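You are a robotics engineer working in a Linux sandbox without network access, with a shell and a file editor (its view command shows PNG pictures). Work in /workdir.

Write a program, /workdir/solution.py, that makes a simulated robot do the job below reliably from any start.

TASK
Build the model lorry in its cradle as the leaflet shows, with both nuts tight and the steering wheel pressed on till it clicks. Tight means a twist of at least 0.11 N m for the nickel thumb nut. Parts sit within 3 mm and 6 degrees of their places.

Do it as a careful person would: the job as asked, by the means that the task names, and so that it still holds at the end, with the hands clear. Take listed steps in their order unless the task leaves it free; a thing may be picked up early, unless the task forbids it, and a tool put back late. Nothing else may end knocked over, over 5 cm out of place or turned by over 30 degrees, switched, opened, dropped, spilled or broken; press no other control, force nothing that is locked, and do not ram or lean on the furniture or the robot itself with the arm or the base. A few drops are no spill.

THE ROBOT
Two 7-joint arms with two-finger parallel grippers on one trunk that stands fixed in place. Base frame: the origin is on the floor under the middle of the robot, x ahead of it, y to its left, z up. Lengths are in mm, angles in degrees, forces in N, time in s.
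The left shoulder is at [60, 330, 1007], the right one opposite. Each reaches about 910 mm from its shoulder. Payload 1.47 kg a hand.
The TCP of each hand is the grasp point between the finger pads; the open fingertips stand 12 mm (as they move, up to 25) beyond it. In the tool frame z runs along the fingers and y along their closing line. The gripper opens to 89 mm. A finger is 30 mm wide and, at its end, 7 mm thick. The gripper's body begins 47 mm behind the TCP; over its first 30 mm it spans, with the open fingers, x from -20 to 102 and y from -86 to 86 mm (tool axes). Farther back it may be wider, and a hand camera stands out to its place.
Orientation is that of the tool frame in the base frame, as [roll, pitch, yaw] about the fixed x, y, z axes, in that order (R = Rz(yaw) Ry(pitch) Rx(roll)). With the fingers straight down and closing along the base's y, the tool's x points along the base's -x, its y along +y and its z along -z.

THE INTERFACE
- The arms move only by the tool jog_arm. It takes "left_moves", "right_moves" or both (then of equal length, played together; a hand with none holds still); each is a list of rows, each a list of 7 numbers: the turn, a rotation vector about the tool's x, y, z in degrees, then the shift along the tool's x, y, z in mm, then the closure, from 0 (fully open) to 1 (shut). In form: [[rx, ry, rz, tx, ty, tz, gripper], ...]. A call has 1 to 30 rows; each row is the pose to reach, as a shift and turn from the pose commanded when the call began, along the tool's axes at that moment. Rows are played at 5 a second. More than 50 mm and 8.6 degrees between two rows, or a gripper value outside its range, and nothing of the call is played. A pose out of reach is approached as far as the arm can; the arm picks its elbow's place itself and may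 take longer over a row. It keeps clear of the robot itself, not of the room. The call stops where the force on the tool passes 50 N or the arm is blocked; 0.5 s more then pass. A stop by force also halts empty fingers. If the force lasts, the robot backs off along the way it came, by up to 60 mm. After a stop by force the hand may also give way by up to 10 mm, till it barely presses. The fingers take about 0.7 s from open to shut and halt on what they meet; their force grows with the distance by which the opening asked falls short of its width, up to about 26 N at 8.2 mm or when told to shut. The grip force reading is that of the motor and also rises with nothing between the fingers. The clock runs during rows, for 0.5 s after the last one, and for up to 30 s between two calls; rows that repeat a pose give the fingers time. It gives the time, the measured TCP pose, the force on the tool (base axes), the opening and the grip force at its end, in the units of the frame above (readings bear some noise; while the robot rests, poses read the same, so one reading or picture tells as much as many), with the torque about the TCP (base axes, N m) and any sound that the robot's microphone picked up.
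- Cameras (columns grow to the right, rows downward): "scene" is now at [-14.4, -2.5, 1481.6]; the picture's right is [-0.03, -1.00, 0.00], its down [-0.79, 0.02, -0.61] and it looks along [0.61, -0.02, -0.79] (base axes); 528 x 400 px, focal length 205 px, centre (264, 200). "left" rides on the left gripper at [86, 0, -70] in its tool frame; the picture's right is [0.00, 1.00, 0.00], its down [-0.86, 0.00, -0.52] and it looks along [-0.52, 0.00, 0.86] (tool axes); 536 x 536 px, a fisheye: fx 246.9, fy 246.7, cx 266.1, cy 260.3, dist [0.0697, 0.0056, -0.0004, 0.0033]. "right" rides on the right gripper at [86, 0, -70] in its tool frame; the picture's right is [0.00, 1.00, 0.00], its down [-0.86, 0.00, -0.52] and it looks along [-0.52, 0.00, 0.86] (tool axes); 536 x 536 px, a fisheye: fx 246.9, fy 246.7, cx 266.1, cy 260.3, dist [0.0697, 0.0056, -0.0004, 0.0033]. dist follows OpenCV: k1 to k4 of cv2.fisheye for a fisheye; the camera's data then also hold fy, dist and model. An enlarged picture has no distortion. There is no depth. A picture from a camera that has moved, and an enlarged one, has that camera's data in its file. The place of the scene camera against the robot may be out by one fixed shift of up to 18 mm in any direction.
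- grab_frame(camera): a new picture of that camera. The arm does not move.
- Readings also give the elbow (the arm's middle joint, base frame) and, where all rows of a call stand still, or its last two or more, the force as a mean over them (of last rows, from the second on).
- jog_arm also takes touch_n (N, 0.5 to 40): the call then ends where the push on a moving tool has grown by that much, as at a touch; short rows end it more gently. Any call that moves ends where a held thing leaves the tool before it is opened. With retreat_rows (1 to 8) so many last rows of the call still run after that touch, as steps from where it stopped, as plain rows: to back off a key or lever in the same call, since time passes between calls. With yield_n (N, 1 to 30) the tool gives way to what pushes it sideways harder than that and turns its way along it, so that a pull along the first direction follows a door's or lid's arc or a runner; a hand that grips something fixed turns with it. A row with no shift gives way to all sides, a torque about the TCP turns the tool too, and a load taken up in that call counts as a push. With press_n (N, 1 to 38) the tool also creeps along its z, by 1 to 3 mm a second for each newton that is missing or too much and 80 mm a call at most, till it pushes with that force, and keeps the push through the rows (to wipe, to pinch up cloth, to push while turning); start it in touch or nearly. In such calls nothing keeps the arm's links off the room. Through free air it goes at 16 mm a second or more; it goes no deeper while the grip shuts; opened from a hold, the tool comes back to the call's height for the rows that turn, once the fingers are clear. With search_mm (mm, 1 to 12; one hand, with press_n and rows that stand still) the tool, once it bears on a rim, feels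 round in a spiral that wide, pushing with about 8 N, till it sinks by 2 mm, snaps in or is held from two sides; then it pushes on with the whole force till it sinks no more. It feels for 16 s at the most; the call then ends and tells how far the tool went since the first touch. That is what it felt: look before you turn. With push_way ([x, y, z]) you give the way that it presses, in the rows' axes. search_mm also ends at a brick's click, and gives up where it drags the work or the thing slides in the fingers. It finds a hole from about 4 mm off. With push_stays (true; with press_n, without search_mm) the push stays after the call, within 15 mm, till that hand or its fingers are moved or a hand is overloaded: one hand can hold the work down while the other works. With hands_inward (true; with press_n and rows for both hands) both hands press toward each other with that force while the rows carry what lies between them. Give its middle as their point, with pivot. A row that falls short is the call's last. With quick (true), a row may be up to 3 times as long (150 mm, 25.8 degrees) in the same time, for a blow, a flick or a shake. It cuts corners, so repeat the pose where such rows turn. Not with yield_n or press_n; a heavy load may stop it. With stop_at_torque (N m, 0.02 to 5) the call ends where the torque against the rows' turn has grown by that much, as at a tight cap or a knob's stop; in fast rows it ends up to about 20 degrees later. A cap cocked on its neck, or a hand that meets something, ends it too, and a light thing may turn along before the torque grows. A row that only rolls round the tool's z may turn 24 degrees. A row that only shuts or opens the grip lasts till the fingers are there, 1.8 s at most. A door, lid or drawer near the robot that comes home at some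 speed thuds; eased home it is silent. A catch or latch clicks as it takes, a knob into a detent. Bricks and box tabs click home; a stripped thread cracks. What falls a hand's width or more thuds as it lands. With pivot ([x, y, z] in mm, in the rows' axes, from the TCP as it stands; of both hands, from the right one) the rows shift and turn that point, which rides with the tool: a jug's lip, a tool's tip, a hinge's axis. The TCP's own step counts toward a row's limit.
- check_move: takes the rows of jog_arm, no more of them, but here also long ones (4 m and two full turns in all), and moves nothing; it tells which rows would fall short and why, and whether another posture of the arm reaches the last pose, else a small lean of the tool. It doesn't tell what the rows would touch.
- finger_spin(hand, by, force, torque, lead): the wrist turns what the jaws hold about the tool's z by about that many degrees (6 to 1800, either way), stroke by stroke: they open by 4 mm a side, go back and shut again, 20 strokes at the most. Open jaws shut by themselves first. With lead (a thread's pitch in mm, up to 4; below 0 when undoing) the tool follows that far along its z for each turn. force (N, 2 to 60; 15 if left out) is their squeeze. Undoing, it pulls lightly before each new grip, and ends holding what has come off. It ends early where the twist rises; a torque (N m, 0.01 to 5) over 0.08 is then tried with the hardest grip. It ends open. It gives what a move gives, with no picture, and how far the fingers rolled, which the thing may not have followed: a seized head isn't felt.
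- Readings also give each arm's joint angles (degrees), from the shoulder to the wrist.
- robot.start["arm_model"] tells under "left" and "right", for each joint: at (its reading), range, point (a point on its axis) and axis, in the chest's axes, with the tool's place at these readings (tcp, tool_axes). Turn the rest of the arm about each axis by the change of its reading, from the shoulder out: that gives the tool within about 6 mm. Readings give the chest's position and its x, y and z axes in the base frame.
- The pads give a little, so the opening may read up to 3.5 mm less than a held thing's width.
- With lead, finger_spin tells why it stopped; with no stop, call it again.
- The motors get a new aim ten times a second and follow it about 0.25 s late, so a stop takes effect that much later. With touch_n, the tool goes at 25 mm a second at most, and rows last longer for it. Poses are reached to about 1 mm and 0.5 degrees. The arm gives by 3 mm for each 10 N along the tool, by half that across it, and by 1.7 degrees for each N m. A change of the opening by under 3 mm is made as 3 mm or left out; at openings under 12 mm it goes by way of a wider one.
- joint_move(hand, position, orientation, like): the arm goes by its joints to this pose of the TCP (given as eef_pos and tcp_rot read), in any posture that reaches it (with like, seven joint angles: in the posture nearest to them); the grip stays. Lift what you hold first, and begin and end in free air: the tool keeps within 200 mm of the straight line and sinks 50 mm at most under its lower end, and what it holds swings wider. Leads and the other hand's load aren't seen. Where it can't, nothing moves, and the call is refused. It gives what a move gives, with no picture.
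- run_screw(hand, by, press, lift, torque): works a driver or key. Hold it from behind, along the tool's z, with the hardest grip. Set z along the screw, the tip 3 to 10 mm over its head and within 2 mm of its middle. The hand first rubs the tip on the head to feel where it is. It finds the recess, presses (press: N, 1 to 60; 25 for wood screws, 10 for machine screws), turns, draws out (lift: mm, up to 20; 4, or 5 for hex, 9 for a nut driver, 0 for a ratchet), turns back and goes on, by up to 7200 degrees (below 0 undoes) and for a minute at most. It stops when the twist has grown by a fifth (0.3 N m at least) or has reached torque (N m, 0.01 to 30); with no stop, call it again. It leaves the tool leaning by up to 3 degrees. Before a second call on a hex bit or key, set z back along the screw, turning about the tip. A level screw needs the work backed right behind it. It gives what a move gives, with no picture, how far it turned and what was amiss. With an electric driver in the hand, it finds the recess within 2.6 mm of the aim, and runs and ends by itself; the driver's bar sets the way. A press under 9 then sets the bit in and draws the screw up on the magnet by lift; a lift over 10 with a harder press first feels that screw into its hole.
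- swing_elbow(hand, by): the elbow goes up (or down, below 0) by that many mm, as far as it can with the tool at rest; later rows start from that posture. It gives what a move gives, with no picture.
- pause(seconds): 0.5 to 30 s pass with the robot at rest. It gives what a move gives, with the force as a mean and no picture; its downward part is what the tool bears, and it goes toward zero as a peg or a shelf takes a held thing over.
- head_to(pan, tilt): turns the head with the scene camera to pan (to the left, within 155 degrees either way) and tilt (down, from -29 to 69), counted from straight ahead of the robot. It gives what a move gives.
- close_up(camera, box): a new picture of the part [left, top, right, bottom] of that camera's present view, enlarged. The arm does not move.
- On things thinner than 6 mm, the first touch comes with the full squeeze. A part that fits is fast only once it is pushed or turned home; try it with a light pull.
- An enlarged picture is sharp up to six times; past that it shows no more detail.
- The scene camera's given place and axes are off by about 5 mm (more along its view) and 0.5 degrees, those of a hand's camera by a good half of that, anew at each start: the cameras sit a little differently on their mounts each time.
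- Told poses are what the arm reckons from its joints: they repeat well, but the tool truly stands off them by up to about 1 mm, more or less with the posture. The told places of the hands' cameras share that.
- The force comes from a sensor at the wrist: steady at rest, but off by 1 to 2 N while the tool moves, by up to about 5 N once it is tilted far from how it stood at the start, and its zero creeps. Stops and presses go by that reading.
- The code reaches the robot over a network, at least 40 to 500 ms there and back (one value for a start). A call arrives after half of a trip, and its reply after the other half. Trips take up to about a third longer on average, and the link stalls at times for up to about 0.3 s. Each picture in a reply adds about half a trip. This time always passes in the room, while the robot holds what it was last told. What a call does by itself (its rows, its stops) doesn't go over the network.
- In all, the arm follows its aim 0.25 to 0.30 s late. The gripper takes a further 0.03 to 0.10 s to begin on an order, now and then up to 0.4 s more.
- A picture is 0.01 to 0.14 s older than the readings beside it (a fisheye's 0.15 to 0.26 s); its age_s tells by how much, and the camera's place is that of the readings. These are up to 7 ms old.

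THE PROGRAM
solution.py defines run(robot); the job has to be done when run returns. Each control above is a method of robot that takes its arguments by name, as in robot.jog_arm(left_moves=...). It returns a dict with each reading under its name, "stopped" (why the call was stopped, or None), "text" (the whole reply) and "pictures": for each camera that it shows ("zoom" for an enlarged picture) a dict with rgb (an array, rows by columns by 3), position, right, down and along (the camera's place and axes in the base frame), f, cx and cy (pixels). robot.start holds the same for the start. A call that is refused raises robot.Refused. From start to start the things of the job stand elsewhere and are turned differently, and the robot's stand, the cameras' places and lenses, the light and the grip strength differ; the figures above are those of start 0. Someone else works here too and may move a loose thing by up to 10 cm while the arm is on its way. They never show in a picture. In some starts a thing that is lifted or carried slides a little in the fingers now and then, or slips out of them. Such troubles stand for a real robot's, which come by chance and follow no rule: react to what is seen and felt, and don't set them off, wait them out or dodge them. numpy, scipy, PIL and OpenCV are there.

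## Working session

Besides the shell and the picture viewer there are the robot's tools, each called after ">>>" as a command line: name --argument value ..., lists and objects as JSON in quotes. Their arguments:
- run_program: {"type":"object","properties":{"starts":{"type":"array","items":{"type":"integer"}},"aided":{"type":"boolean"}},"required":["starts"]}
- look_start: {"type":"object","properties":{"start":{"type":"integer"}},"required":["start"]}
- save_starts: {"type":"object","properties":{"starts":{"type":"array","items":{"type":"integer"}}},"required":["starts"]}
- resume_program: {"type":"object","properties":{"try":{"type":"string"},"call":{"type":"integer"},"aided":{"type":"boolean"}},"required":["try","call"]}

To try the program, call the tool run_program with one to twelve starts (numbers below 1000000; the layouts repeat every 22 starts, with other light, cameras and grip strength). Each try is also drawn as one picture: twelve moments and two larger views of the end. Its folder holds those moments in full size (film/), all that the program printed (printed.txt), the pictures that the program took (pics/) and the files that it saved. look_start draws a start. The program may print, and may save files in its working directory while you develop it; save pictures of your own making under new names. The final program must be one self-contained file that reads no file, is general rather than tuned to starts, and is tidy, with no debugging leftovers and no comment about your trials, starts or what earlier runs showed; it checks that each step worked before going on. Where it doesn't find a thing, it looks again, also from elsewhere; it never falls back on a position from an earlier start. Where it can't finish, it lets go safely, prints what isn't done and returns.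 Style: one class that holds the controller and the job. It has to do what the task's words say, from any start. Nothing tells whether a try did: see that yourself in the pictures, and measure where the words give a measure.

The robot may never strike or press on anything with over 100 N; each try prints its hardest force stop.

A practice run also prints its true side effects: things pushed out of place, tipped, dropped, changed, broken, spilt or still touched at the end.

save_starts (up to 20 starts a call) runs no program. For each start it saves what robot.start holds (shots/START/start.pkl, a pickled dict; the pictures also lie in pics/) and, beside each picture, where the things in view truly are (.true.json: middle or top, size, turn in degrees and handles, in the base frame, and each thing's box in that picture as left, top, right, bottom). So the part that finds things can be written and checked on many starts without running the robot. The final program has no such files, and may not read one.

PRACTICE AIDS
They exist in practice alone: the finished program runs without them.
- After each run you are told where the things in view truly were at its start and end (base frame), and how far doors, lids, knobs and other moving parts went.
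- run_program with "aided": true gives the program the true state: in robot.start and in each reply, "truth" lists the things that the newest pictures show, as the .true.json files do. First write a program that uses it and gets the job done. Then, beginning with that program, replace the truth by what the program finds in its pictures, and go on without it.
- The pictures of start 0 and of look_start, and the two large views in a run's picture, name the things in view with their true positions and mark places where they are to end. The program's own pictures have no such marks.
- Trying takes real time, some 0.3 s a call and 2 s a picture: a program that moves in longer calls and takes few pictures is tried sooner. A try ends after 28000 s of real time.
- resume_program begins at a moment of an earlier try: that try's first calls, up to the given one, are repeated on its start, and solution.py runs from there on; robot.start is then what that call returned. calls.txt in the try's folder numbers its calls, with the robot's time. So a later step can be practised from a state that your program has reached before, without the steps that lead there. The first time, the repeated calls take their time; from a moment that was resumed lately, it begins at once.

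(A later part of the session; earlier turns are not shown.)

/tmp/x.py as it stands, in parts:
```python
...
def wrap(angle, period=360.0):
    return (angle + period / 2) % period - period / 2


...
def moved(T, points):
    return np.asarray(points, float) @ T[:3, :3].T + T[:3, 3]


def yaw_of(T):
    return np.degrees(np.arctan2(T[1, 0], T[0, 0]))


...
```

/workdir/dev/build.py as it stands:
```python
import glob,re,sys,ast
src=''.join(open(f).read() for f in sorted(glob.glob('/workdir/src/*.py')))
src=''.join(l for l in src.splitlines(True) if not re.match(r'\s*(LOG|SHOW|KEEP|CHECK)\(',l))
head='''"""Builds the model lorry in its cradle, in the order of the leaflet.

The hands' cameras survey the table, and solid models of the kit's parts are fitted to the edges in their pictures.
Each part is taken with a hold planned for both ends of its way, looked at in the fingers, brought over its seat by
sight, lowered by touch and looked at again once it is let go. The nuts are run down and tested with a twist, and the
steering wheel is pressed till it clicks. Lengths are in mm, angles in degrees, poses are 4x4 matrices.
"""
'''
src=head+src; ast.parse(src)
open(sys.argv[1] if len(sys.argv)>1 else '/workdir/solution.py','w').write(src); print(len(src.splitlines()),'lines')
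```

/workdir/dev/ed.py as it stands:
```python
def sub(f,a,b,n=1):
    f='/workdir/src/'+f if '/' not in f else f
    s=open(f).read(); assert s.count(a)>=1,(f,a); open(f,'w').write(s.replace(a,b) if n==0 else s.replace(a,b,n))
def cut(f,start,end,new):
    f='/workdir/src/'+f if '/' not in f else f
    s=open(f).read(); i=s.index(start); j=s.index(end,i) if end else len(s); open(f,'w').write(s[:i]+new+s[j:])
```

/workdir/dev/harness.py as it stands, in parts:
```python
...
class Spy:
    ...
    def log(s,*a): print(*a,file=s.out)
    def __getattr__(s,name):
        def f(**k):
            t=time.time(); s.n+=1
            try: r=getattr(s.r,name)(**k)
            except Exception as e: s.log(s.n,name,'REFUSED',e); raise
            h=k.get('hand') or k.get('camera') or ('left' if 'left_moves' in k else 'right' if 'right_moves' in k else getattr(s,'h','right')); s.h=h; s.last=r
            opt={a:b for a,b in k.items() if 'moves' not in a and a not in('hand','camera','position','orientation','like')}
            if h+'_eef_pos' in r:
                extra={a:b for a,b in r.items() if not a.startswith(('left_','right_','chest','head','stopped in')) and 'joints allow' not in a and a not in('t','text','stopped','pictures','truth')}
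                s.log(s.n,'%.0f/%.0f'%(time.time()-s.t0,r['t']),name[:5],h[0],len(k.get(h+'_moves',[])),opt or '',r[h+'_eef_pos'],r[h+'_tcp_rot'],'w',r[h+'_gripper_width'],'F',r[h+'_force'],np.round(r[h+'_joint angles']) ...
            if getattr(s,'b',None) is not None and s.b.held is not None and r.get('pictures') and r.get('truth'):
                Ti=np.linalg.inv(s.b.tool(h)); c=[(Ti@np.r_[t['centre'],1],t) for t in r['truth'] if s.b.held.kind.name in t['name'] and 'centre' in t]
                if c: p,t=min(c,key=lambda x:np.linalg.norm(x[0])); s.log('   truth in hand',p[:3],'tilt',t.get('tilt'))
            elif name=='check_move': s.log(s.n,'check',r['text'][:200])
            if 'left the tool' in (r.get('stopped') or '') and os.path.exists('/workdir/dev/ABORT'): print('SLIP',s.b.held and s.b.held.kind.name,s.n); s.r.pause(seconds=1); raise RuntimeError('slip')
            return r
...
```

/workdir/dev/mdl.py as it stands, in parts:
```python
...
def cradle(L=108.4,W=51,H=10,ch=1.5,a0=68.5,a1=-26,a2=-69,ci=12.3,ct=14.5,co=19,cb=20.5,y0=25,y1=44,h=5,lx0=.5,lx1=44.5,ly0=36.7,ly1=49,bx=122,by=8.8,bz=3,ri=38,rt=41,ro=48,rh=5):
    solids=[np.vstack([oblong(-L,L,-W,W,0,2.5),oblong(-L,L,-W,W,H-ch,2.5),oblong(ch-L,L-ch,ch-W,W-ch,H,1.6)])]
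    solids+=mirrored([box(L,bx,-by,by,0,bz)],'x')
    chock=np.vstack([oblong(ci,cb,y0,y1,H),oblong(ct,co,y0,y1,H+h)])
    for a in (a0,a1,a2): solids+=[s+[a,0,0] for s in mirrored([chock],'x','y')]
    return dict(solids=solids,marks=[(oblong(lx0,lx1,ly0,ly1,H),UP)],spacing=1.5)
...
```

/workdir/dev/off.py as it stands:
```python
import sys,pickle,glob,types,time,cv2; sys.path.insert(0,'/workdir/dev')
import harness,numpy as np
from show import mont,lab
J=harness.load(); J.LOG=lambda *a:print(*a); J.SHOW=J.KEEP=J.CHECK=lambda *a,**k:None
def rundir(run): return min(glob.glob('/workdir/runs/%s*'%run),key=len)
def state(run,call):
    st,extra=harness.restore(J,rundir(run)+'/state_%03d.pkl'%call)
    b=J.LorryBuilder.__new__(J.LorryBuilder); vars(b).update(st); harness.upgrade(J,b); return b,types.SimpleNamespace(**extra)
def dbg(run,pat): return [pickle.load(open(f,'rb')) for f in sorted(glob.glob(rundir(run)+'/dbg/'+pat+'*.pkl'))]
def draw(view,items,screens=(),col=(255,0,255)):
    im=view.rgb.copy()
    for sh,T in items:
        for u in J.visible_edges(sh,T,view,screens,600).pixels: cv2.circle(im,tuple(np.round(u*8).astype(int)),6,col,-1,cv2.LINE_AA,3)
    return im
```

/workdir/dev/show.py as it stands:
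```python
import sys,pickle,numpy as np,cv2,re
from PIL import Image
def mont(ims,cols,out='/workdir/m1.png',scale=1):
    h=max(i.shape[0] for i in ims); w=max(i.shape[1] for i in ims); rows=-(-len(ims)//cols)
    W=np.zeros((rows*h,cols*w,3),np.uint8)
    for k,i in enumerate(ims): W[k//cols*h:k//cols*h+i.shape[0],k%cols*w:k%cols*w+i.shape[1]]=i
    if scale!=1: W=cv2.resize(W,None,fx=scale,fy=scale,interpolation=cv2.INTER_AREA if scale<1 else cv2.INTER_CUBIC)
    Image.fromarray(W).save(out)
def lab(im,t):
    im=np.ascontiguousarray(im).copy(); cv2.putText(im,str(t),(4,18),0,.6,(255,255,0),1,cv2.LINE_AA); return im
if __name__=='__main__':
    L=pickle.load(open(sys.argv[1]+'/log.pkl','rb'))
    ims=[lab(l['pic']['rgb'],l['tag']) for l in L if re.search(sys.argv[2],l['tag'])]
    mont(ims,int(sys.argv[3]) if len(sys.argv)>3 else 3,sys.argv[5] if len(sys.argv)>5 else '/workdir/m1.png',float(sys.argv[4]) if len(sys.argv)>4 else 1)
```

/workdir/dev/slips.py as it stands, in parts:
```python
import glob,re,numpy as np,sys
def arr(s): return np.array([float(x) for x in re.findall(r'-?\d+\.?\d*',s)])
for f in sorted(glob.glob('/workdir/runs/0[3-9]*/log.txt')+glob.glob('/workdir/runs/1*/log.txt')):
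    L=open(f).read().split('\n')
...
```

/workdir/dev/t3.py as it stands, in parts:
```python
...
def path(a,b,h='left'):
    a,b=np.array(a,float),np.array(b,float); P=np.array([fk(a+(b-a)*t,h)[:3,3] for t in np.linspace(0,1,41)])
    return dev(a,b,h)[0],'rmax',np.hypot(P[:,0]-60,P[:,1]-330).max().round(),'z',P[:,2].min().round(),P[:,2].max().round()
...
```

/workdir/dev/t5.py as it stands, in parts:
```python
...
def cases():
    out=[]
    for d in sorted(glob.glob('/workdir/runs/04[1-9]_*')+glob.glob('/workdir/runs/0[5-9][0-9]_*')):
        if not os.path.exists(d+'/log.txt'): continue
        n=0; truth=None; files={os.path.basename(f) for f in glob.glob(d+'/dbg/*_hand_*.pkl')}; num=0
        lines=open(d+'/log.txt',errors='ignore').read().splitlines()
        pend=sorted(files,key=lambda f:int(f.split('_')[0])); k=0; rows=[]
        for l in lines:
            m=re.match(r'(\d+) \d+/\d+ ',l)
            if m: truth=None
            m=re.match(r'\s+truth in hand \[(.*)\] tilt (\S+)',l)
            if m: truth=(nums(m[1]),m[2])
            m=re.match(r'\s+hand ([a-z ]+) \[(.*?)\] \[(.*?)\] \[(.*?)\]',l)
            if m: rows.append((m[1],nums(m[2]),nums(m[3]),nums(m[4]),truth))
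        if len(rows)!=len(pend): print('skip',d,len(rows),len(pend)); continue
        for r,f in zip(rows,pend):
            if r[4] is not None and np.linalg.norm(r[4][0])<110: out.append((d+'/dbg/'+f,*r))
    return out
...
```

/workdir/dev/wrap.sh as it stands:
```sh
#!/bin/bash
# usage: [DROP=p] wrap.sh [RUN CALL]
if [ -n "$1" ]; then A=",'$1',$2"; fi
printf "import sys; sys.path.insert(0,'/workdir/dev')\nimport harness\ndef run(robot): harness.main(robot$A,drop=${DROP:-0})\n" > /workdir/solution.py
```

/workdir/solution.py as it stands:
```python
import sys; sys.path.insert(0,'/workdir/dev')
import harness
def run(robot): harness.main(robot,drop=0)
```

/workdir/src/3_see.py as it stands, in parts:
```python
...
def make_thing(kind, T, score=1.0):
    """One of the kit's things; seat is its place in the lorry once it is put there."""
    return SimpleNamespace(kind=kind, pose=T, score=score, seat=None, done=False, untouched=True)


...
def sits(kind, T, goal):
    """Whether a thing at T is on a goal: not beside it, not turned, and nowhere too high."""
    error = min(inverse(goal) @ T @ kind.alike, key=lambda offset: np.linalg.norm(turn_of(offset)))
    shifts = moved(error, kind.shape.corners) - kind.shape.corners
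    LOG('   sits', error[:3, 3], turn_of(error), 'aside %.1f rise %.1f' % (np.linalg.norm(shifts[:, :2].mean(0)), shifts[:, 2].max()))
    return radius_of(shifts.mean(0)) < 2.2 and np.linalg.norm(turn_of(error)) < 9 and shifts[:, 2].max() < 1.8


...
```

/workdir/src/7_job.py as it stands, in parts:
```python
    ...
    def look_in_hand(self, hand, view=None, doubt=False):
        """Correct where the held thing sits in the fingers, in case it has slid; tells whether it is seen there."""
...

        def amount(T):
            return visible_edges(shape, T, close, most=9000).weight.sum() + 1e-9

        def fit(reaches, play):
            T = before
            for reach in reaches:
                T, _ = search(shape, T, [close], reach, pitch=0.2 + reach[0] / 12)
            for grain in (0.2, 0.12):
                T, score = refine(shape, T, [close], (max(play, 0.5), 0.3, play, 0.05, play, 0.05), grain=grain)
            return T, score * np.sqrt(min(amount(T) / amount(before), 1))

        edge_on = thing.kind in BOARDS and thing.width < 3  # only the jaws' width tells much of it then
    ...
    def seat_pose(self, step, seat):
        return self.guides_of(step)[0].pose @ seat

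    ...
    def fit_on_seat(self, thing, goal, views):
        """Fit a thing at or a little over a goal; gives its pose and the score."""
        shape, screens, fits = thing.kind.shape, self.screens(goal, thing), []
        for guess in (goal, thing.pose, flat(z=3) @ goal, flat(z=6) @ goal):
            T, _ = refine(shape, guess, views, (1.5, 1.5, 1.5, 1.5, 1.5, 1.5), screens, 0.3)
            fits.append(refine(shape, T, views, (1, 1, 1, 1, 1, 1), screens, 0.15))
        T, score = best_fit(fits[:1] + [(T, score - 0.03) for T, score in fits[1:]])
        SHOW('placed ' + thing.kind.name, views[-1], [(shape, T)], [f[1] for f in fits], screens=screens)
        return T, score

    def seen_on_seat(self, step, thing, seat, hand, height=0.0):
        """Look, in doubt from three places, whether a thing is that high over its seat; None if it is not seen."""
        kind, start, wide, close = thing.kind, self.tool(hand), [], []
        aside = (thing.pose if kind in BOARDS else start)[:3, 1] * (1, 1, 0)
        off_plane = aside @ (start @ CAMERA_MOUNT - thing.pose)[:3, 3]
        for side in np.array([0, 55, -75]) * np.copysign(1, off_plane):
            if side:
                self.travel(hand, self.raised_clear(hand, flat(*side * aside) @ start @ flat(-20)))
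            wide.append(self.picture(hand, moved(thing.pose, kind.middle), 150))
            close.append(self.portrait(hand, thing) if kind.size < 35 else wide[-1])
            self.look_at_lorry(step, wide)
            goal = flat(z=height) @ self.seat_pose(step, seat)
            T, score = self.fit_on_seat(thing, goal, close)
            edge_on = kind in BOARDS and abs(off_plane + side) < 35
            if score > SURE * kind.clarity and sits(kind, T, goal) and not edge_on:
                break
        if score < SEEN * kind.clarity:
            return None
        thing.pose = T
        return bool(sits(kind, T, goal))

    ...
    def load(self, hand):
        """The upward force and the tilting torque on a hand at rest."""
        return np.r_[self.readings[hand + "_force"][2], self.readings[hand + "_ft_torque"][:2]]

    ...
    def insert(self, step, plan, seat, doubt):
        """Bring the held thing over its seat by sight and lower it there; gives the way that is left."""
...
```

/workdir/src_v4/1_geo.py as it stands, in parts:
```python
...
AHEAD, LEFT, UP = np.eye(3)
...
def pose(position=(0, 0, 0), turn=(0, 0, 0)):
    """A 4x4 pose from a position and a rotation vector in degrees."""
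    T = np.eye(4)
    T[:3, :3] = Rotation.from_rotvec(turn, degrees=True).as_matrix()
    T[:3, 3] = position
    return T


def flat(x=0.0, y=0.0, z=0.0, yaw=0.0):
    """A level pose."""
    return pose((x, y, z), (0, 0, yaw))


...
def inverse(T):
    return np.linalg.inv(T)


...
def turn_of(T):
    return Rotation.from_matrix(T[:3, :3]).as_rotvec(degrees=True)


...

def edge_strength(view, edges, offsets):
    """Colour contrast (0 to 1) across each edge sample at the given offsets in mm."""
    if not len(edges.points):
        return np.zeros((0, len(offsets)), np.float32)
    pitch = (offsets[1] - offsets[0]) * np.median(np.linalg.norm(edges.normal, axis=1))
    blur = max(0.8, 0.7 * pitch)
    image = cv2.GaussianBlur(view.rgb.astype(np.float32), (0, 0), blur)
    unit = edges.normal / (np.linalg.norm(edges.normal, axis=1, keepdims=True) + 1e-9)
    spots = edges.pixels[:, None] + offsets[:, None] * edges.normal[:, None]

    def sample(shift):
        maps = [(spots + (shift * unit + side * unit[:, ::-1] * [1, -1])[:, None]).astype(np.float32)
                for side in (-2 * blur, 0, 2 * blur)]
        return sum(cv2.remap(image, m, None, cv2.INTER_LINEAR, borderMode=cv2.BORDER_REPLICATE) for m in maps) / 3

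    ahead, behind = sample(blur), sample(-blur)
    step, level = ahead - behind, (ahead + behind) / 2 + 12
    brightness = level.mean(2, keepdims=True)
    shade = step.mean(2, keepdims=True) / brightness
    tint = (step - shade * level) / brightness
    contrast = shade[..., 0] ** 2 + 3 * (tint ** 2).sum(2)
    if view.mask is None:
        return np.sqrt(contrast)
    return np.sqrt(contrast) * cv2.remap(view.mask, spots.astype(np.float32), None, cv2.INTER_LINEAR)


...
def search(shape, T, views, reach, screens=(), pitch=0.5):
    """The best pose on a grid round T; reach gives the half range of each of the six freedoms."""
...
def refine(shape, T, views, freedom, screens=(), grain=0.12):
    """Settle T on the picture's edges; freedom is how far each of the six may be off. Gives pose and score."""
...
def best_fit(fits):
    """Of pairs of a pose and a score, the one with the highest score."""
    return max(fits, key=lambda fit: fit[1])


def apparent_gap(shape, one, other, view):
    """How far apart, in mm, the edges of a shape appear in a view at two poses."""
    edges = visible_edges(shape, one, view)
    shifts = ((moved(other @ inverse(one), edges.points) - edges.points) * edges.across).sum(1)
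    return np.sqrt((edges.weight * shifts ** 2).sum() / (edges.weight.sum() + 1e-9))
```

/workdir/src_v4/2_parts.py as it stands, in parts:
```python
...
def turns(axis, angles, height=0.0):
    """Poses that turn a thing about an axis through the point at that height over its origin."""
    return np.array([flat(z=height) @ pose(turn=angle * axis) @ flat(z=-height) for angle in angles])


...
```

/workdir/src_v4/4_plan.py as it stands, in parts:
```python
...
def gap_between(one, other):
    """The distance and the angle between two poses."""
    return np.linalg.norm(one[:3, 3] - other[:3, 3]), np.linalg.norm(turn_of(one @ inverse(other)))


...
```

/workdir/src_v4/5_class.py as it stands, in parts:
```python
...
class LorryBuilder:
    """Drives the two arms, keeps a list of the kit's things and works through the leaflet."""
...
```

```bash
cd /workdir && python3 - <<'E'
import sys; sys.path.insert(0,'/workdir/dev')
from ed import *
sub('src/1_geo.py','''def edge_strength(view, edges, offsets):''','''def extent_of(shape, T, views, screens=()):
    """How many mm of a shape's edges the views show; edges that fall together in a picture count once."""
    extent = 1e-9
    for edges in (visible_edges(shape, T, view, screens, 9000) for view in views):
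        near = 0.45 * np.linalg.norm(edges.normal, axis=1)
        extent += (edges.weight / cKDTree(edges.pixels).query_ball_point(edges.pixels, near, return_length=True)).sum()
    return extent


def edge_strength(view, edges, offsets):''')
sub('src/7_job.py','''        def amount(T):
            return visible_edges(shape, T, close, most=9000).weight.sum() + 1e-9

''','')
sub('src/7_job.py','''            return T, score * np.sqrt(min(amount(T) / amount(before), 1))
''','''            return T, score * np.sqrt(min(extent_of(shape, T, [close]) / extent_of(shape, before, [close]), 1))
''')
cut('src/7_job.py','''        """Fit a thing at or a little over a goal;''','''        T, score = best_fit(fits[:1]''','''        """Fit a thing at or a little over a goal, a board also beside it or leaning; gives its pose and the score."""
        shape, screens, fits = thing.kind.shape, self.screens(goal, thing), []
        guesses, board = [goal, thing.pose, flat(z=3) @ goal, flat(z=6) @ goal], thing.kind in BOARDS
        if board:
            guesses += [*(goal @ flat(y=side) for side in (-4, 4)), *goal @ turns(AHEAD, (-15, 15), 28)]
        for guess in guesses:
            T, _ = refine(shape, guess, views, (1.5, 1.5, 1.5, 1.5, 1.5, 1.5), screens, 0.3)
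            T, score = refine(shape, T, views, (1, 1, 1, 1, 1, 1), screens, 0.15)
            if board:  # seen edge-on, any board fits well, but that tells little
                score *= np.sqrt(extent_of(shape, T, views, screens) / extent_of(shape, goal, views, screens))
            fits.append((T, score))
''')
E
cat > dev/seatall.py <<'E'
from off import *
import re,os
from multiprocessing import Pool
J.LOG=lambda *a:None
def one(job):
    run,fs=job; n=int(os.path.basename(fs[-1])[:3])
    st=[int(s[-7:-4]) for s in sorted(glob.glob(run+'/state_*.pkl'))]; k=[s for s in st if s>=n]
    if not k: return ''
    b,_=state(os.path.basename(run),k[0]); V=[pickle.load(open(f,'rb')) for f in fs]; T0=V[-1][1][0]
    c=[t for t in b.things if t.kind in J.BOARDS and t.seat is not None and J.gap_between(t.pose,T0)[0]<5]
    if not c: return '%s %d not settled'%(run[14:],n)
    th=c[0]; goal=b.seat_pose(J.LEAFLET[J.RANK[th.kind.name]],th.seat); out=[]; b.held=None
    res={}
    J.SHOW=lambda tag,v,it,sc,screens=():res.update(sc=sc)
    T,s=b.fit_on_seat(th,goal,[v for v,_ in V]); sc=res['sc']
    return '%s %d %s views %d score %.2f sits %s goal %.2f others %.2f'%(run[14:],n,th.kind.name,len(V),s,bool(J.sits(th.kind,T,goal)),sc[0],max(sc[4:]))
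if __name__=='__main__':
    jobs=[]
    for run in sorted(glob.glob('/workdir/runs/*')):
        if not re.search(sys.argv[1],run): continue
        groups=[]
        for f in sorted(glob.glob(run+'/dbg/*_placed_*board.pkl')):
            n=int(os.path.basename(f)[:3])
            if groups and n-groups[-1][0]<5: groups[-1][0]=n; groups[-1][1].append(f)
            else: groups.append([n,[f]])
        jobs+=[(run,g[1]) for g in groups]
    with Pool(2) as p:
        for r in p.imap(one,jobs): print(r,flush=True)
E
cd dev && time python3 seatall.py '06[2348]_' > /tmp/seat.txt; wc -l /tmp/seat.txt; grep -v "sits True" /tmp/seat.txt; awk '$8<0.62' /tmp/seat.txt | head -30
```

```text
164 /tmp/seat.txt
062_start116 468 side board views 2 score 0.86 sits False goal 0.38 others 0.44
062_start116 490 side board views 2 score 0.78 sits False goal 0.40 others 0.58
062_start200 403 side board views 2 score 0.77 sits False goal 0.33 others 0.55
062_start200 438 side board views 2 score 1.21 sits False goal 0.44 others 0.45
062_start201 416 side board views 2 score 1.08 sits False goal 0.39 others 0.50
062_start201 438 side board views 2 score 0.81 sits False goal 0.43 others 0.42
062_start202 366 side board views 2 score 0.78 sits False goal 0.46 others 0.45
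062_start202 388 side board views 2 score 1.17 sits False goal 0.53 others 0.54
062_start203 371 side board views 2 score 0.72 sits False goal 0.40 others 0.49
062_start203 393 side board views 2 score 1.04 sits False goal 0.40 others 0.42
062_start204 650 side board views 2 score 0.88 sits False goal 0.51 others 0.44
062_start204 676 side board views 2 score 1.02 sits False goal 0.30 others 0.45
062_start205 473 side board views 2 score 1.13 sits False goal 0.40 others 0.53
062_start205 506 side board views 2 score 1.10 sits False goal 0.53 others 0.55
062_start206 392 side board views 2 score 0.87 sits False goal 0.52 others 0.52
062_start206 416 side board views 2 score 0.88 sits False goal 0.42 others 0.50
062_start207 415 side board views 3 score 0.90 sits False goal 0.37 others 0.44
062_start207 437 side board views 2 score 0.92 sits False goal 0.33 others 0.40
062_start208 395 side board views 2 score 0.82 sits False goal 0.50 others 0.47
062_start208 423 side board views 2 score 1.18 sits False goal 0.37 others 0.45
062_start209 378 side board views 2 score 0.98 sits False goal 0.48 others 0.46
062_start209 408 side board views 2 score 1.03 sits False goal 0.58 others 0.54
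062_start210 374 not settled
062_start210 456 side board views 2 score 0.76 sits False goal 0.35 others 0.51
062_start210 478 side board views 2 score 1.23 sits False goal 0.58 others 0.61
063_start204 428 side board views 2 score 0.97 sits False goal 0.54 others 0.52
063_start204 452 side board views 2 score 0.82 sits False goal 0.39 others 0.44
063_start211 372 side board views 2 score 0.76 sits False goal 0.42 others 0.50
063_start211 398 side board views 3 score 0.86 sits False goal 0.53 others 0.45
063_start212 584 side board views 2 score 1.09 sits False goal 0.40 others 0.49
063_start212 703 side board views 2 score 0.76 sits False goal 0.49 others 0.45
063_start213 372 side board views 2 score 0.85 sits False goal 0.55 others 0.58
063_start213 394 side board views 2 score 0.88 sits False goal 0.32 others 0.42
063_start214 388 side board views 2 score 0.89 sits False goal 0.39 others 0.41
063_start214 410 side board views 2 score 0.97 sits False goal 0.36 others 0.42
063_start215 375 side board views 2 score 0.69 sits False goal 0.47 others 0.44
063_start215 399 side board views 2 score 0.98 sits False goal 0.40 others 0.53
063_start216 453 side board views 2 score 1.00 sits False goal 0.52 others 0.59
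063_start216 493 side board views 2 score 1.22 sits False goal 0.39 others 0.57
063_start217 396 side board views 2 score 0.89 sits False goal 0.60 others 0.55
063_start217 419 side board views 2 score 0.91 sits False goal 0.36 others 0.51
063_start218 442 side board views 2 score 1.10 sits False goal 0.37 others 0.48
063_start218 493 side board views 4 score 0.99 sits False goal 0.52 others 0.56
063_start218 516 side board views 2 score 0.98 sits False goal 0.30 others 0.38
063_start219 406 side board views 2 score 1.10 sits False goal 0.56 others 0.55
063_start219 437 side board views 2 score 1.14 sits False goal 0.38 others 0.50
063_start220 399 side board views 2 score 0.74 sits False goal 0.53 others 0.50
063_start220 435 side board views 4 score 0.78 sits False goal 0.41 others 0.38
063_start220 521 side board views 4 score 0.83 sits False goal 0.44 others 0.42
063_start220 544 side board views 2 score 1.30 sits False goal 0.47 others 0.44
063_start221 420 side board views 2 score 1.19 sits False goal 0.38 others 0.48
063_start221 459 side board views 2 score 1.12 sits False goal 0.44 others 0.46
064_start222 527 side board views 2 score 1.14 sits False goal 0.41 others 0.45
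064_start222 558 side board views 2 score 1.12 sits False goal 0.49 others 0.51
064_start222 589 side board views 2 score 1.31 sits False goal 0.39 others 0.38
064_start222 622 side board views 2 score 1.11 sits False goal 0.36 others 0.38
064_start222 673 side board views 2 score 1.23 sits False goal 0.30 others 0.35
064_start223 521 side board views 2 score 0.67 sits False goal 0.37 others 0.39
064_start223 543 side board views 2 score 0.94 sits False goal 0.33 others 0.36
064_start224 379 end board views 2 score 0.65 sits False goal 0.63 others 0.68
064_start224 444 side board views 5 score 0.64 sits False goal 0.35 others 0.40
064_start224 471 side board views 2 score 1.12 sits False goal 0.45 others 0.50
064_start226 577 side board views 2 score 1.03 sits False goal 0.40 others 0.48
064_start226 600 side board views 2 score 0.98 sits False goal 0.36 others 0.44
064_start227 442 end board views 2 score 0.56 sits False goal 0.53 others 0.59
064_start227 465 side board views 2 score 0.83 sits False goal 0.38 others 0.51
064_start227 504 side board views 4 score 0.96 sits False goal 0.30 others 0.29
064_start227 528 side board views 2 score 0.84 sits False goal 0.48 others 0.42
064_start228 475 side board views 2 score 1.03 sits False goal 0.49 others 0.47
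064_start228 498 side board views 2 score 0.93 sits False goal 0.46 others 0.46
064_start229 416 end board views 1 score 0.75 sits False goal 0.72 others 0.78
064_start229 629 side board views 2 score 0.86 sits False goal 0.40 others 0.57
064_start229 668 side board views 5 score 0.80 sits False goal 0.35 others 0.40
064_start229 690 side board views 2 score 0.81 sits False goal 0.48 others 0.43
064_start230 470 side board views 2 score 0.99 sits False goal 0.51 others 0.57
064_start231 441 side board views 2 score 1.19 sits False goal 0.36 others 0.53
064_start231 464 side board views 2 score 1.17 sits False goal 0.52 others 0.51
064_start233 427 side board views 2 score 0.73 sits False goal 0.35 others 0.60
064_start233 450 side board views 2 score 1.02 sits False goal 0.49 others 0.49
068_start5006 359 end board views 2 score 0.80 sits False goal 0.56 others 0.83
068_start5006 431 side board views 2 score 0.76 sits False goal 0.38 others 0.46
068_start5006 453 side board views 2 score 0.82 sits False goal 0.44 others 0.43
062_start210 374 not settled
062_start210 434 end board views 2 score 0.59 sits True goal 0.54 others 0.57
063_start214 341 end board views 2 score 0.61 sits True goal 0.56 others 0.62
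063_start215 349 end board views 2 score 0.58 sits True goal 0.58 others 0.53
064_start223 433 end board views 2 score 0.59 sits True goal 0.59 others 0.52
064_start223 494 end board views 4 score 0.54 sits True goal 0.52 others 0.57
064_start227 442 end board views 2 score 0.56 sits False goal 0.53 others 0.59
064_start229 487 end board views 2 score 0.61 sits True goal 0.61 others 0.50
068_start5006 381 end board views 2 score 0.51 sits True goal 0.51 others 0.50
real	1m19.338s
user	2m31.116s
sys	0m2.034s
```

```bash
cd /workdir/dev && cat > /tmp/t4.py <<'E'
import sys; sys.path.insert(0,'/workdir/dev')
from off import *
import os
def show(run,ns):
    st=[int(s[-7:-4]) for s in sorted(glob.glob(rundir(run)+'/state_*.pkl'))]; b,_=state(run,[s for s in st if s>=ns][0])
    fs=[f for f in sorted(glob.glob(rundir(run)+'/dbg/*_placed_*board.pkl')) if ns-5<int(os.path.basename(f)[:3])<=ns]
    V=[pickle.load(open(f,'rb')) for f in fs]; T0=V[-1][1][0]; vs=[v for v,_ in V]
    th=[t for t in b.things if t.kind in J.BOARDS and t.seat is not None and J.gap_between(t.pose,T0)[0]<5][0]; sh=th.kind.shape
    goal=b.seat_pose(J.LEAFLET[J.RANK[th.kind.name]],th.seat); b.held=None; sc=b.screens(goal,th)
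    print(run,ns,'goal ext',[round(J.extent_of(sh,goal,[v],sc)) for v in vs])
    for g in [goal,th.pose,J.flat(z=3)@goal,J.flat(z=6)@goal,*(goal@J.flat(y=s) for s in(-4,4)),*goal@J.turns(J.AHEAD,(-15,15),28)]:
        T,_=J.refine(sh,g,vs,(1.5,)*6,sc,0.3); T,s=J.refine(sh,T,vs,(1,)*6,sc,0.15); e=J.inverse(goal)@T
        print('  ',round(s,2),e[:3,3].round(1),J.turn_of(e).round(1),[round(J.extent_of(sh,T,[v],sc)) for v in vs])
show('063_start219',437); show('064_start229',416); show('064_start224',379)
E
python3 /tmp/t4.py
```

```text
063_start219 437 goal ext [151, 114]
   0.38 [ 0.  -0.2 -1.6] [ 0.1 -0.6 -0.6] [150, 115]
   0.81 [-47.3  -0.3  24.4] [-0.5  0.9  1. ] [188, 367]
   0.35 [ 0.1 -0.3  0.4] [-0.3 -0.9 -0.8] [185, 122]
   0.37 [ 0.4 -0.3  3.3] [ 0.  -0.3 -0.4] [154, 140]
   0.36 [ 1.  -3.2  1.9] [ 0.9 -0.8  0.5] [205, 149]
   0.6 [-0.1  2.7 -3.7] [ 0.6 -0.9  1.3] [101, 52]
   0.36 [-0.9 -7.1 -1.3] [-14.3   0.1  -0.4] [274, 114]
   0.56 [ 1.1  7.8 -2.2] [15.2 -1.3  1.2] [141, 72]
064_start229 416 goal ext [177]
   0.72 [0.7 0.9 0.2] [-0.1  0.1 -0. ] [178]
   0.72 [0.7 1.3 0.2] [ 0.1  0.1 -0.1] [179]
   0.72 [0.7 1.  0.2] [-0.1  0.1 -0. ] [178]
   0.2 [ 0.5 -1.3  5.8] [ 0.4 -0.   0. ] [202]
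   0.68 [ 0.6 -2.7 -0.3] [-0.6 -0.1  0.1] [231]
   0.73 [0.6 2.2 0.2] [ 0.6  0.1 -0. ] [178]
   0.7 [ 0.5 -8.4  0.3] [-14.    0.   -0.1] [218]
   0.75 [0.5 3.5 0.5] [14.3 -0.   0.1] [163]
064_start224 379 goal ext [78, 164]
   0.71 [ 0.1  0.2 -1.5] [-0.2 -0.1 -0.2] [73, 118]
   0.71 [ 0.1  0.2 -1.5] [-0.2 -0.2 -0.2] [73, 118]
   0.71 [ 0.1  0.2 -1.4] [-0.2 -0.1 -0.2] [73, 118]
   0.7 [ 0.   0.2 -1.4] [-0.1 -0.1 -0.2] [72, 117]
   0.66 [-1.8 -1.1  1.8] [0.5 0.3 0.3] [93, 162]
   0.6 [ 1.6  2.9 -4.9] [2.  0.2 0. ] [95, 114]
   0.48 [-0.9 -6.6 -0.6] [-14.3   0.1   0.3] [119, 146]
   0.49 [ 0.7  4.7 -1. ] [ 9.1 -0.1 -0.3] [156, 155]
```

```bash
cd /workdir && grep -n "^RANK" src/*.py; python3 - <<'E'
import sys; sys.path.insert(0,'/workdir/dev')
from ed import *
sub('src/1_geo.py','def extent_of(shape, T, views, screens=()):','def extent_of(shape, T, views):')
sub('src/1_geo.py','visible_edges(shape, T, view, screens, 9000) for view in views','visible_edges(shape, T, view, most=9000) for view in views')
sub('src/7_job.py','extent_of(shape, T, views, screens) / extent_of(shape, goal, views, screens)','extent_of(shape, T, views) / extent_of(shape, goal, views)')
sub('dev/seatall.py',"J.LEAFLET[J.RANK[th.kind.name]]","[s for s in J.LEAFLET if s.kind is th.kind][0]")
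sub('dev/seatall.py',"goal %.2f others %.2f'%(","goal %.2f others %.2f apart %.2f'%(")
sub('dev/seatall.py',"J.SHOW=lambda tag,v,it,sc,screens=():res.update(sc=sc)","bf=J.best_fit; J.best_fit=lambda fits:(res.update(f=fits),bf(fits))[1]")
sub('dev/seatall.py',"sc=res['sc']","J.best_fit=bf; sc=[s for _,s in res['f']]; ok=[bool(J.sits(th.kind,T,goal)) for T,_ in res['f']]; gap=max([s for s,o in zip(sc,ok) if o],default=0)-max([s for s,o in zip(sc,ok) if not o],default=0)")
sub('dev/seatall.py',"max(sc[4:]))","max(sc[4:]),gap)")
E
cd dev && time python3 seatall.py '06[2348]_' > /tmp/seat.txt; wc -l /tmp/seat.txt; sort -k16 -g /tmp/seat.txt | head -24
```

```text
src/2_parts.py:207:RANK = {kind.name: number for number, kind in enumerate((CRADLE, *(step.kind for step in LEAFLET), HOLDER))}
164 /tmp/seat.txt
062_start210 374 not settled
068_start5006 359 end board views 2 score 0.79 sits False goal 0.62 others 0.79 apart -0.17
064_start229 416 end board views 1 score 0.72 sits True goal 0.72 others 0.70 apart 0.02
064_start223 543 side board views 2 score 0.70 sits True goal 0.70 others 0.67 apart 0.03
063_start217 365 end board views 1 score 0.63 sits True goal 0.63 others 0.43 apart 0.04
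063_start218 418 end board views 1 score 0.74 sits True goal 0.74 others 0.67 apart 0.04
063_start220 344 end board views 1 score 0.76 sits True goal 0.76 others 0.65 apart 0.04
063_start221 365 end board views 1 score 0.78 sits True goal 0.78 others 0.53 apart 0.04
064_start227 420 end board views 1 score 0.70 sits True goal 0.70 others 0.62 apart 0.04
064_start233 427 side board views 2 score 0.69 sits True goal 0.69 others 0.61 apart 0.04
063_start211 372 side board views 2 score 0.71 sits True goal 0.71 others 0.64 apart 0.05
063_start214 341 end board views 2 score 0.63 sits True goal 0.63 others 0.58 apart 0.05
063_start217 341 end board views 1 score 0.75 sits True goal 0.75 others 0.48 apart 0.05
064_start228 429 end board views 1 score 0.74 sits True goal 0.74 others 0.68 apart 0.05
062_start204 676 side board views 2 score 0.77 sits True goal 0.77 others 0.71 apart 0.06
064_start227 442 end board views 2 score 0.61 sits True goal 0.60 others 0.56 apart 0.06
063_start211 327 end board views 2 score 0.80 sits True goal 0.80 others 0.73 apart 0.07
064_start224 379 end board views 2 score 0.72 sits True goal 0.72 others 0.65 apart 0.07
064_start231 369 end board views 2 score 0.77 sits True goal 0.77 others 0.69 apart 0.07
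062_start116 468 side board views 2 score 0.74 sits True goal 0.74 others 0.66 apart 0.08
064_start233 450 side board views 2 score 0.77 sits True goal 0.77 others 0.68 apart 0.09
062_start201 369 end board views 2 score 0.77 sits True goal 0.77 others 0.72 apart 0.10
062_start203 327 end board views 2 score 0.73 sits True goal 0.73 others 0.63 apart 0.10
062_start206 369 end board views 2 score 0.78 sits True goal 0.78 others 0.69 apart 0.10
real	1m0.245s
user	1m56.545s
sys	0m1.846s
```

```bash
cd /workdir && python3 - <<'E'
import sys; sys.path.insert(0,'/workdir/dev')
from ed import *
sub('src/7_job.py','''            edge_on = kind in BOARDS and abs(off_plane + side) < 35
            if score > SURE * kind.clarity and sits(kind, T, goal) and not edge_on:
''','''            if score > SURE * kind.clarity and sits(kind, T, goal) and (side or kind not in BOARDS):
''')
sub('src/7_job.py','''        """Look, in doubt from three places, whether a thing is that high over its seat; None if it is not seen."""
''','''        """Look whether a thing is that high over its seat; None if it is not seen.

        A board is looked at from two places, and anything in doubt from three.
        """
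''')
E
cat > dev/handall.py <<'E'
from off import *
import re,os,random
from multiprocessing import Pool
J.LOG=lambda *a:None
def nums(s): return [float(x) for x in re.findall(r'-?\d+\.?\d*',s)]
def one(job):
    f,name,before,slid,w,truth=job
    v,Ts=pickle.load(open(f,'rb')); kind=[k for k in (*J.LOOSE,*J.BOARDS) if k.name==name][0]; T0=Ts[0]
    B=T0.copy(); B[:3,:3]=J.pose(turn=-np.array(before[3:]))[:3,:3]@T0[:3,:3]; B[:3,3]-=before[:3]
    b=J.LorryBuilder.__new__(J.LorryBuilder); th=J.make_thing(kind,B); th.grip=J.inverse(B); th.width=w; b.held=th
    b.tool=lambda h:np.eye(4); v.tool=np.eye(4); b.portrait=lambda *a:v
    seen=b.look_in_hand('right',v); T=J.inverse(th.grip)
    return f.split('/')[-3]+' '+os.path.basename(f)[:-4],slid,J.apparent_gap(kind.shape,B,T,v),J.apparent_gap(kind.shape,T0,T,v),seen
if __name__=='__main__':
    jobs=[]; random.seed(1)
    for run in sorted(glob.glob('/workdir/runs/*')):
        if not re.search(sys.argv[1],run) or not os.path.exists(run+'/log.txt'): continue
        n=0; slid=False; w=0; truth=''
        for l in open(run+'/log.txt'):
            m=re.match(r'(\d+) \d+/\d+ ',l)
            if m:
                n=int(m[1]); m=re.search(r' w (\S+) F',l)
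                if m: w=float(m[1])
                continue
            if 'truth in hand' in l: truth=l.strip()
            if 'SLID' in l: slid=True
            m=re.match(r'\s+hand ([a-z ]+) \[(.*?)\] \[(.*?)\] \[(.*?)\]',l)
            if m:
                fs=[f for k in (n,n+1,n+2) for f in glob.glob(run+'/dbg/%03d_hand_%s.pkl'%(k,m[1].replace(' ','_')))][:1]
                if fs and (slid or ('board' in m[1] and w>3) or random.random()<0.12): jobs.append((fs[0],m[1],nums(m[3])+nums(m[4]),slid,w,truth))
                slid=False
    print(len(jobs),'cases',sum(j[3] for j in jobs),'slid')
    with Pool(2) as p:
        for r in p.imap(one,jobs):
            if r[3]>0.5 or not r[4]: print(r[0],'slid before',r[1],'gap now %.1f'%r[2],'differs by %.1f'%r[3],'seen',r[4],flush=True)
E
cd dev && time python3 handall.py '06[0-8]_'
```

```text
305 cases 32 slid
061_start144 416_hand_end_board slid before True gap now 0.3 differs by 4.1 seen True
062_start210 359_hand_end_board slid before True gap now 0.3 differs by 3.7 seen True
064_start223 899_hand_bonnet slid before True gap now 0.0 differs by 5.1 seen False
068_start5006 348_hand_end_board slid before True gap now 0.1 differs by 3.8 seen True
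real	0m37.327s
user	1m12.210s
sys	0m1.058s
```

```bash
cd /workdir && python3 - <<'E'
import json,glob
f=sorted(glob.glob('/workdir/shots/*/pics/*scene*.true.json')+glob.glob('/workdir/shots/*/*scene*.true.json'))[0]
t=json.load(open(f)); t=t if isinstance(t,list) else list(t.values())[0]; print(len(t),t[3])
E
sed -n '/^LEAFLET/,/^RANK/p' src/2_parts.py
```

```text
LEAFLET = (
    make_step(WHEEL_SET, (CRADLE,), [flat(x, 0, 10) for x in AXLES], 7),
    make_step(CHASSIS, (CRADLE, WHEEL_SET), [flat(0, 0, 22)], 10),
    make_step(BED, FRONT, [flat(-48, 0, 23)], 19),
    make_step(NUT, (BED,), [flat(x, 0, 10) for x in (-26, 26)], 10, rest=5.3),
    make_step(END_BOARD, (BED,), [flat(x, 0, 10, 90) for x in (-52.15, 52.15)], 16),
    make_step(SIDE_BOARD, (BED,), [flat(0, y, 10) for y in (-26.2, 26.2)], 16),
    make_step(SEAT, FRONT, [flat(19, 0, 23)], 9),
    make_step(BONNET, FRONT, [flat(70, 0, 23)], 9),
    make_step(RADIATOR, FRONT, [flat(95, 0, 23)], 31),
    make_step(STEERING_WHEEL, FRONT, [flat(38, 0, 45)], 9, rest=2),
    make_step(CAB, FRONT, [flat(29.9, 0, 17)], 31),
    make_step(ROOF, (CAB,), [flat(0, 0, 52)], 6),
)
RANK = {kind.name: number for number, kind in enumerate((CRADLE, *(step.kind for step in LEAFLET), HOLDER))}Traceback (most recent call last):
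  File "<stdin>", line 3, in <module>
TypeError: object of type 'float' has no len()
```

```bash
cd /workdir && python3 - <<'E'
import json,glob
f=sorted(glob.glob('/workdir/shots/*/pics/*scene*.true.json')+glob.glob('/workdir/shots/*/*scene*.true.json'))[0]
t=json.load(open(f)); print({k:(v if not isinstance(v,list) else v[3:4]) for k,v in t.items()})
E
```

```text
{'time_s': 0.0, 'things': [{'name': 'lorry chassis', 'centre': [489.0, -164.0, 767.0], 'size': [202.0, 44.0, 54.0], 'yaw': -44.0, 'tilt': 0, 'foot_top_z': [740.0, 794.0], 'box': [275, 191, 312, 225]}]}
```

```bash
cd /workdir && cat >> dev/harness.py <<'E'
    else:
        if not then: print(verdict(J,b,spy.grab_frame(camera='scene').get('truth') or []))
NOM={'wheel set':(None,769),'chassis':([(0,0)],789),'load bed':([(-48,0)],798),'nut':([(-74,0),(-22,0)],800),'end board':([(4.15,0),(-100.15,0)],809),
 'side board':([(-48,26.2),(-48,-26.2)],809),'seat':([(19,0)],798),'bonnet':([(70,0)],800),'radiator':([(95,0)],802),'steering':([(38,0)],811.5),'roof':([(29.9,0)],838),'cream cab':([(29.9,0)],808)}
def verdict(J,b,truth):
    ch=[t for t in truth if 'chassis' in t['name']]
    if not ch: return 'TRUTH no chassis'
    F=J.flat(*ch[0]['centre'][:2],0,ch[0]['yaw']); yaw=J.yaw_of(b.cradle.pose); F=J.flat(*ch[0]['centre'][:2],0,yaw+J.wrap(ch[0]['yaw']-yaw,180)*0.6); out=[]; n=0
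    for t in truth:
        for k,(pl,z) in NOM.items():
            if k in t['name'] and 'centre' in t:
                p=J.moved(J.inverse(F),t['centre']); d=min(np.hypot(p[0]-x,p[1]-y) for x,y in pl or [(a,0) for a in J.AXLES]); n+=1
                if d>2.6 or abs(p[2]-z)>0.7 or (t.get('tilt',0)>4 and k!='wheel set' and t.get('tilt')<176): out.append('%s off %.1f z %+.0f tilt %s'%(k,d,p[2]-z,t.get('tilt')))
                break
    return 'TRUTH %d things: %s'%(n,'; '.join(out) or 'all within 2.6 mm')
E
tail -22 dev/harness.py | head -9; DROP=0 dev/wrap.sh; python3 dev/build.py /tmp/x.py
```

```text
    class Fresh:
        def __contains__(s,i): return not any(i==id(t) for t in located)
    located=[]; fresh=Fresh(); loc=J.locate
    J.locate=lambda *a: (located.append(loc(*a)),located[-1])[1]
    if drop: inject(J,b,spy,lambda th:drop if th.score!=th.score or id(th) in fresh else drop/5,int.from_bytes(os.urandom(4),"little"))
    try: then(J,b,types.SimpleNamespace(**extra)) if then else b.run()
    except Exception as e: spy.log(traceback.format_exc()); print('EXC',repr(e)[:200])
    else:
        if not then: print(verdict(J,b,spy.grab_frame(camera='scene').get('truth') or []))
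2406 lines
```

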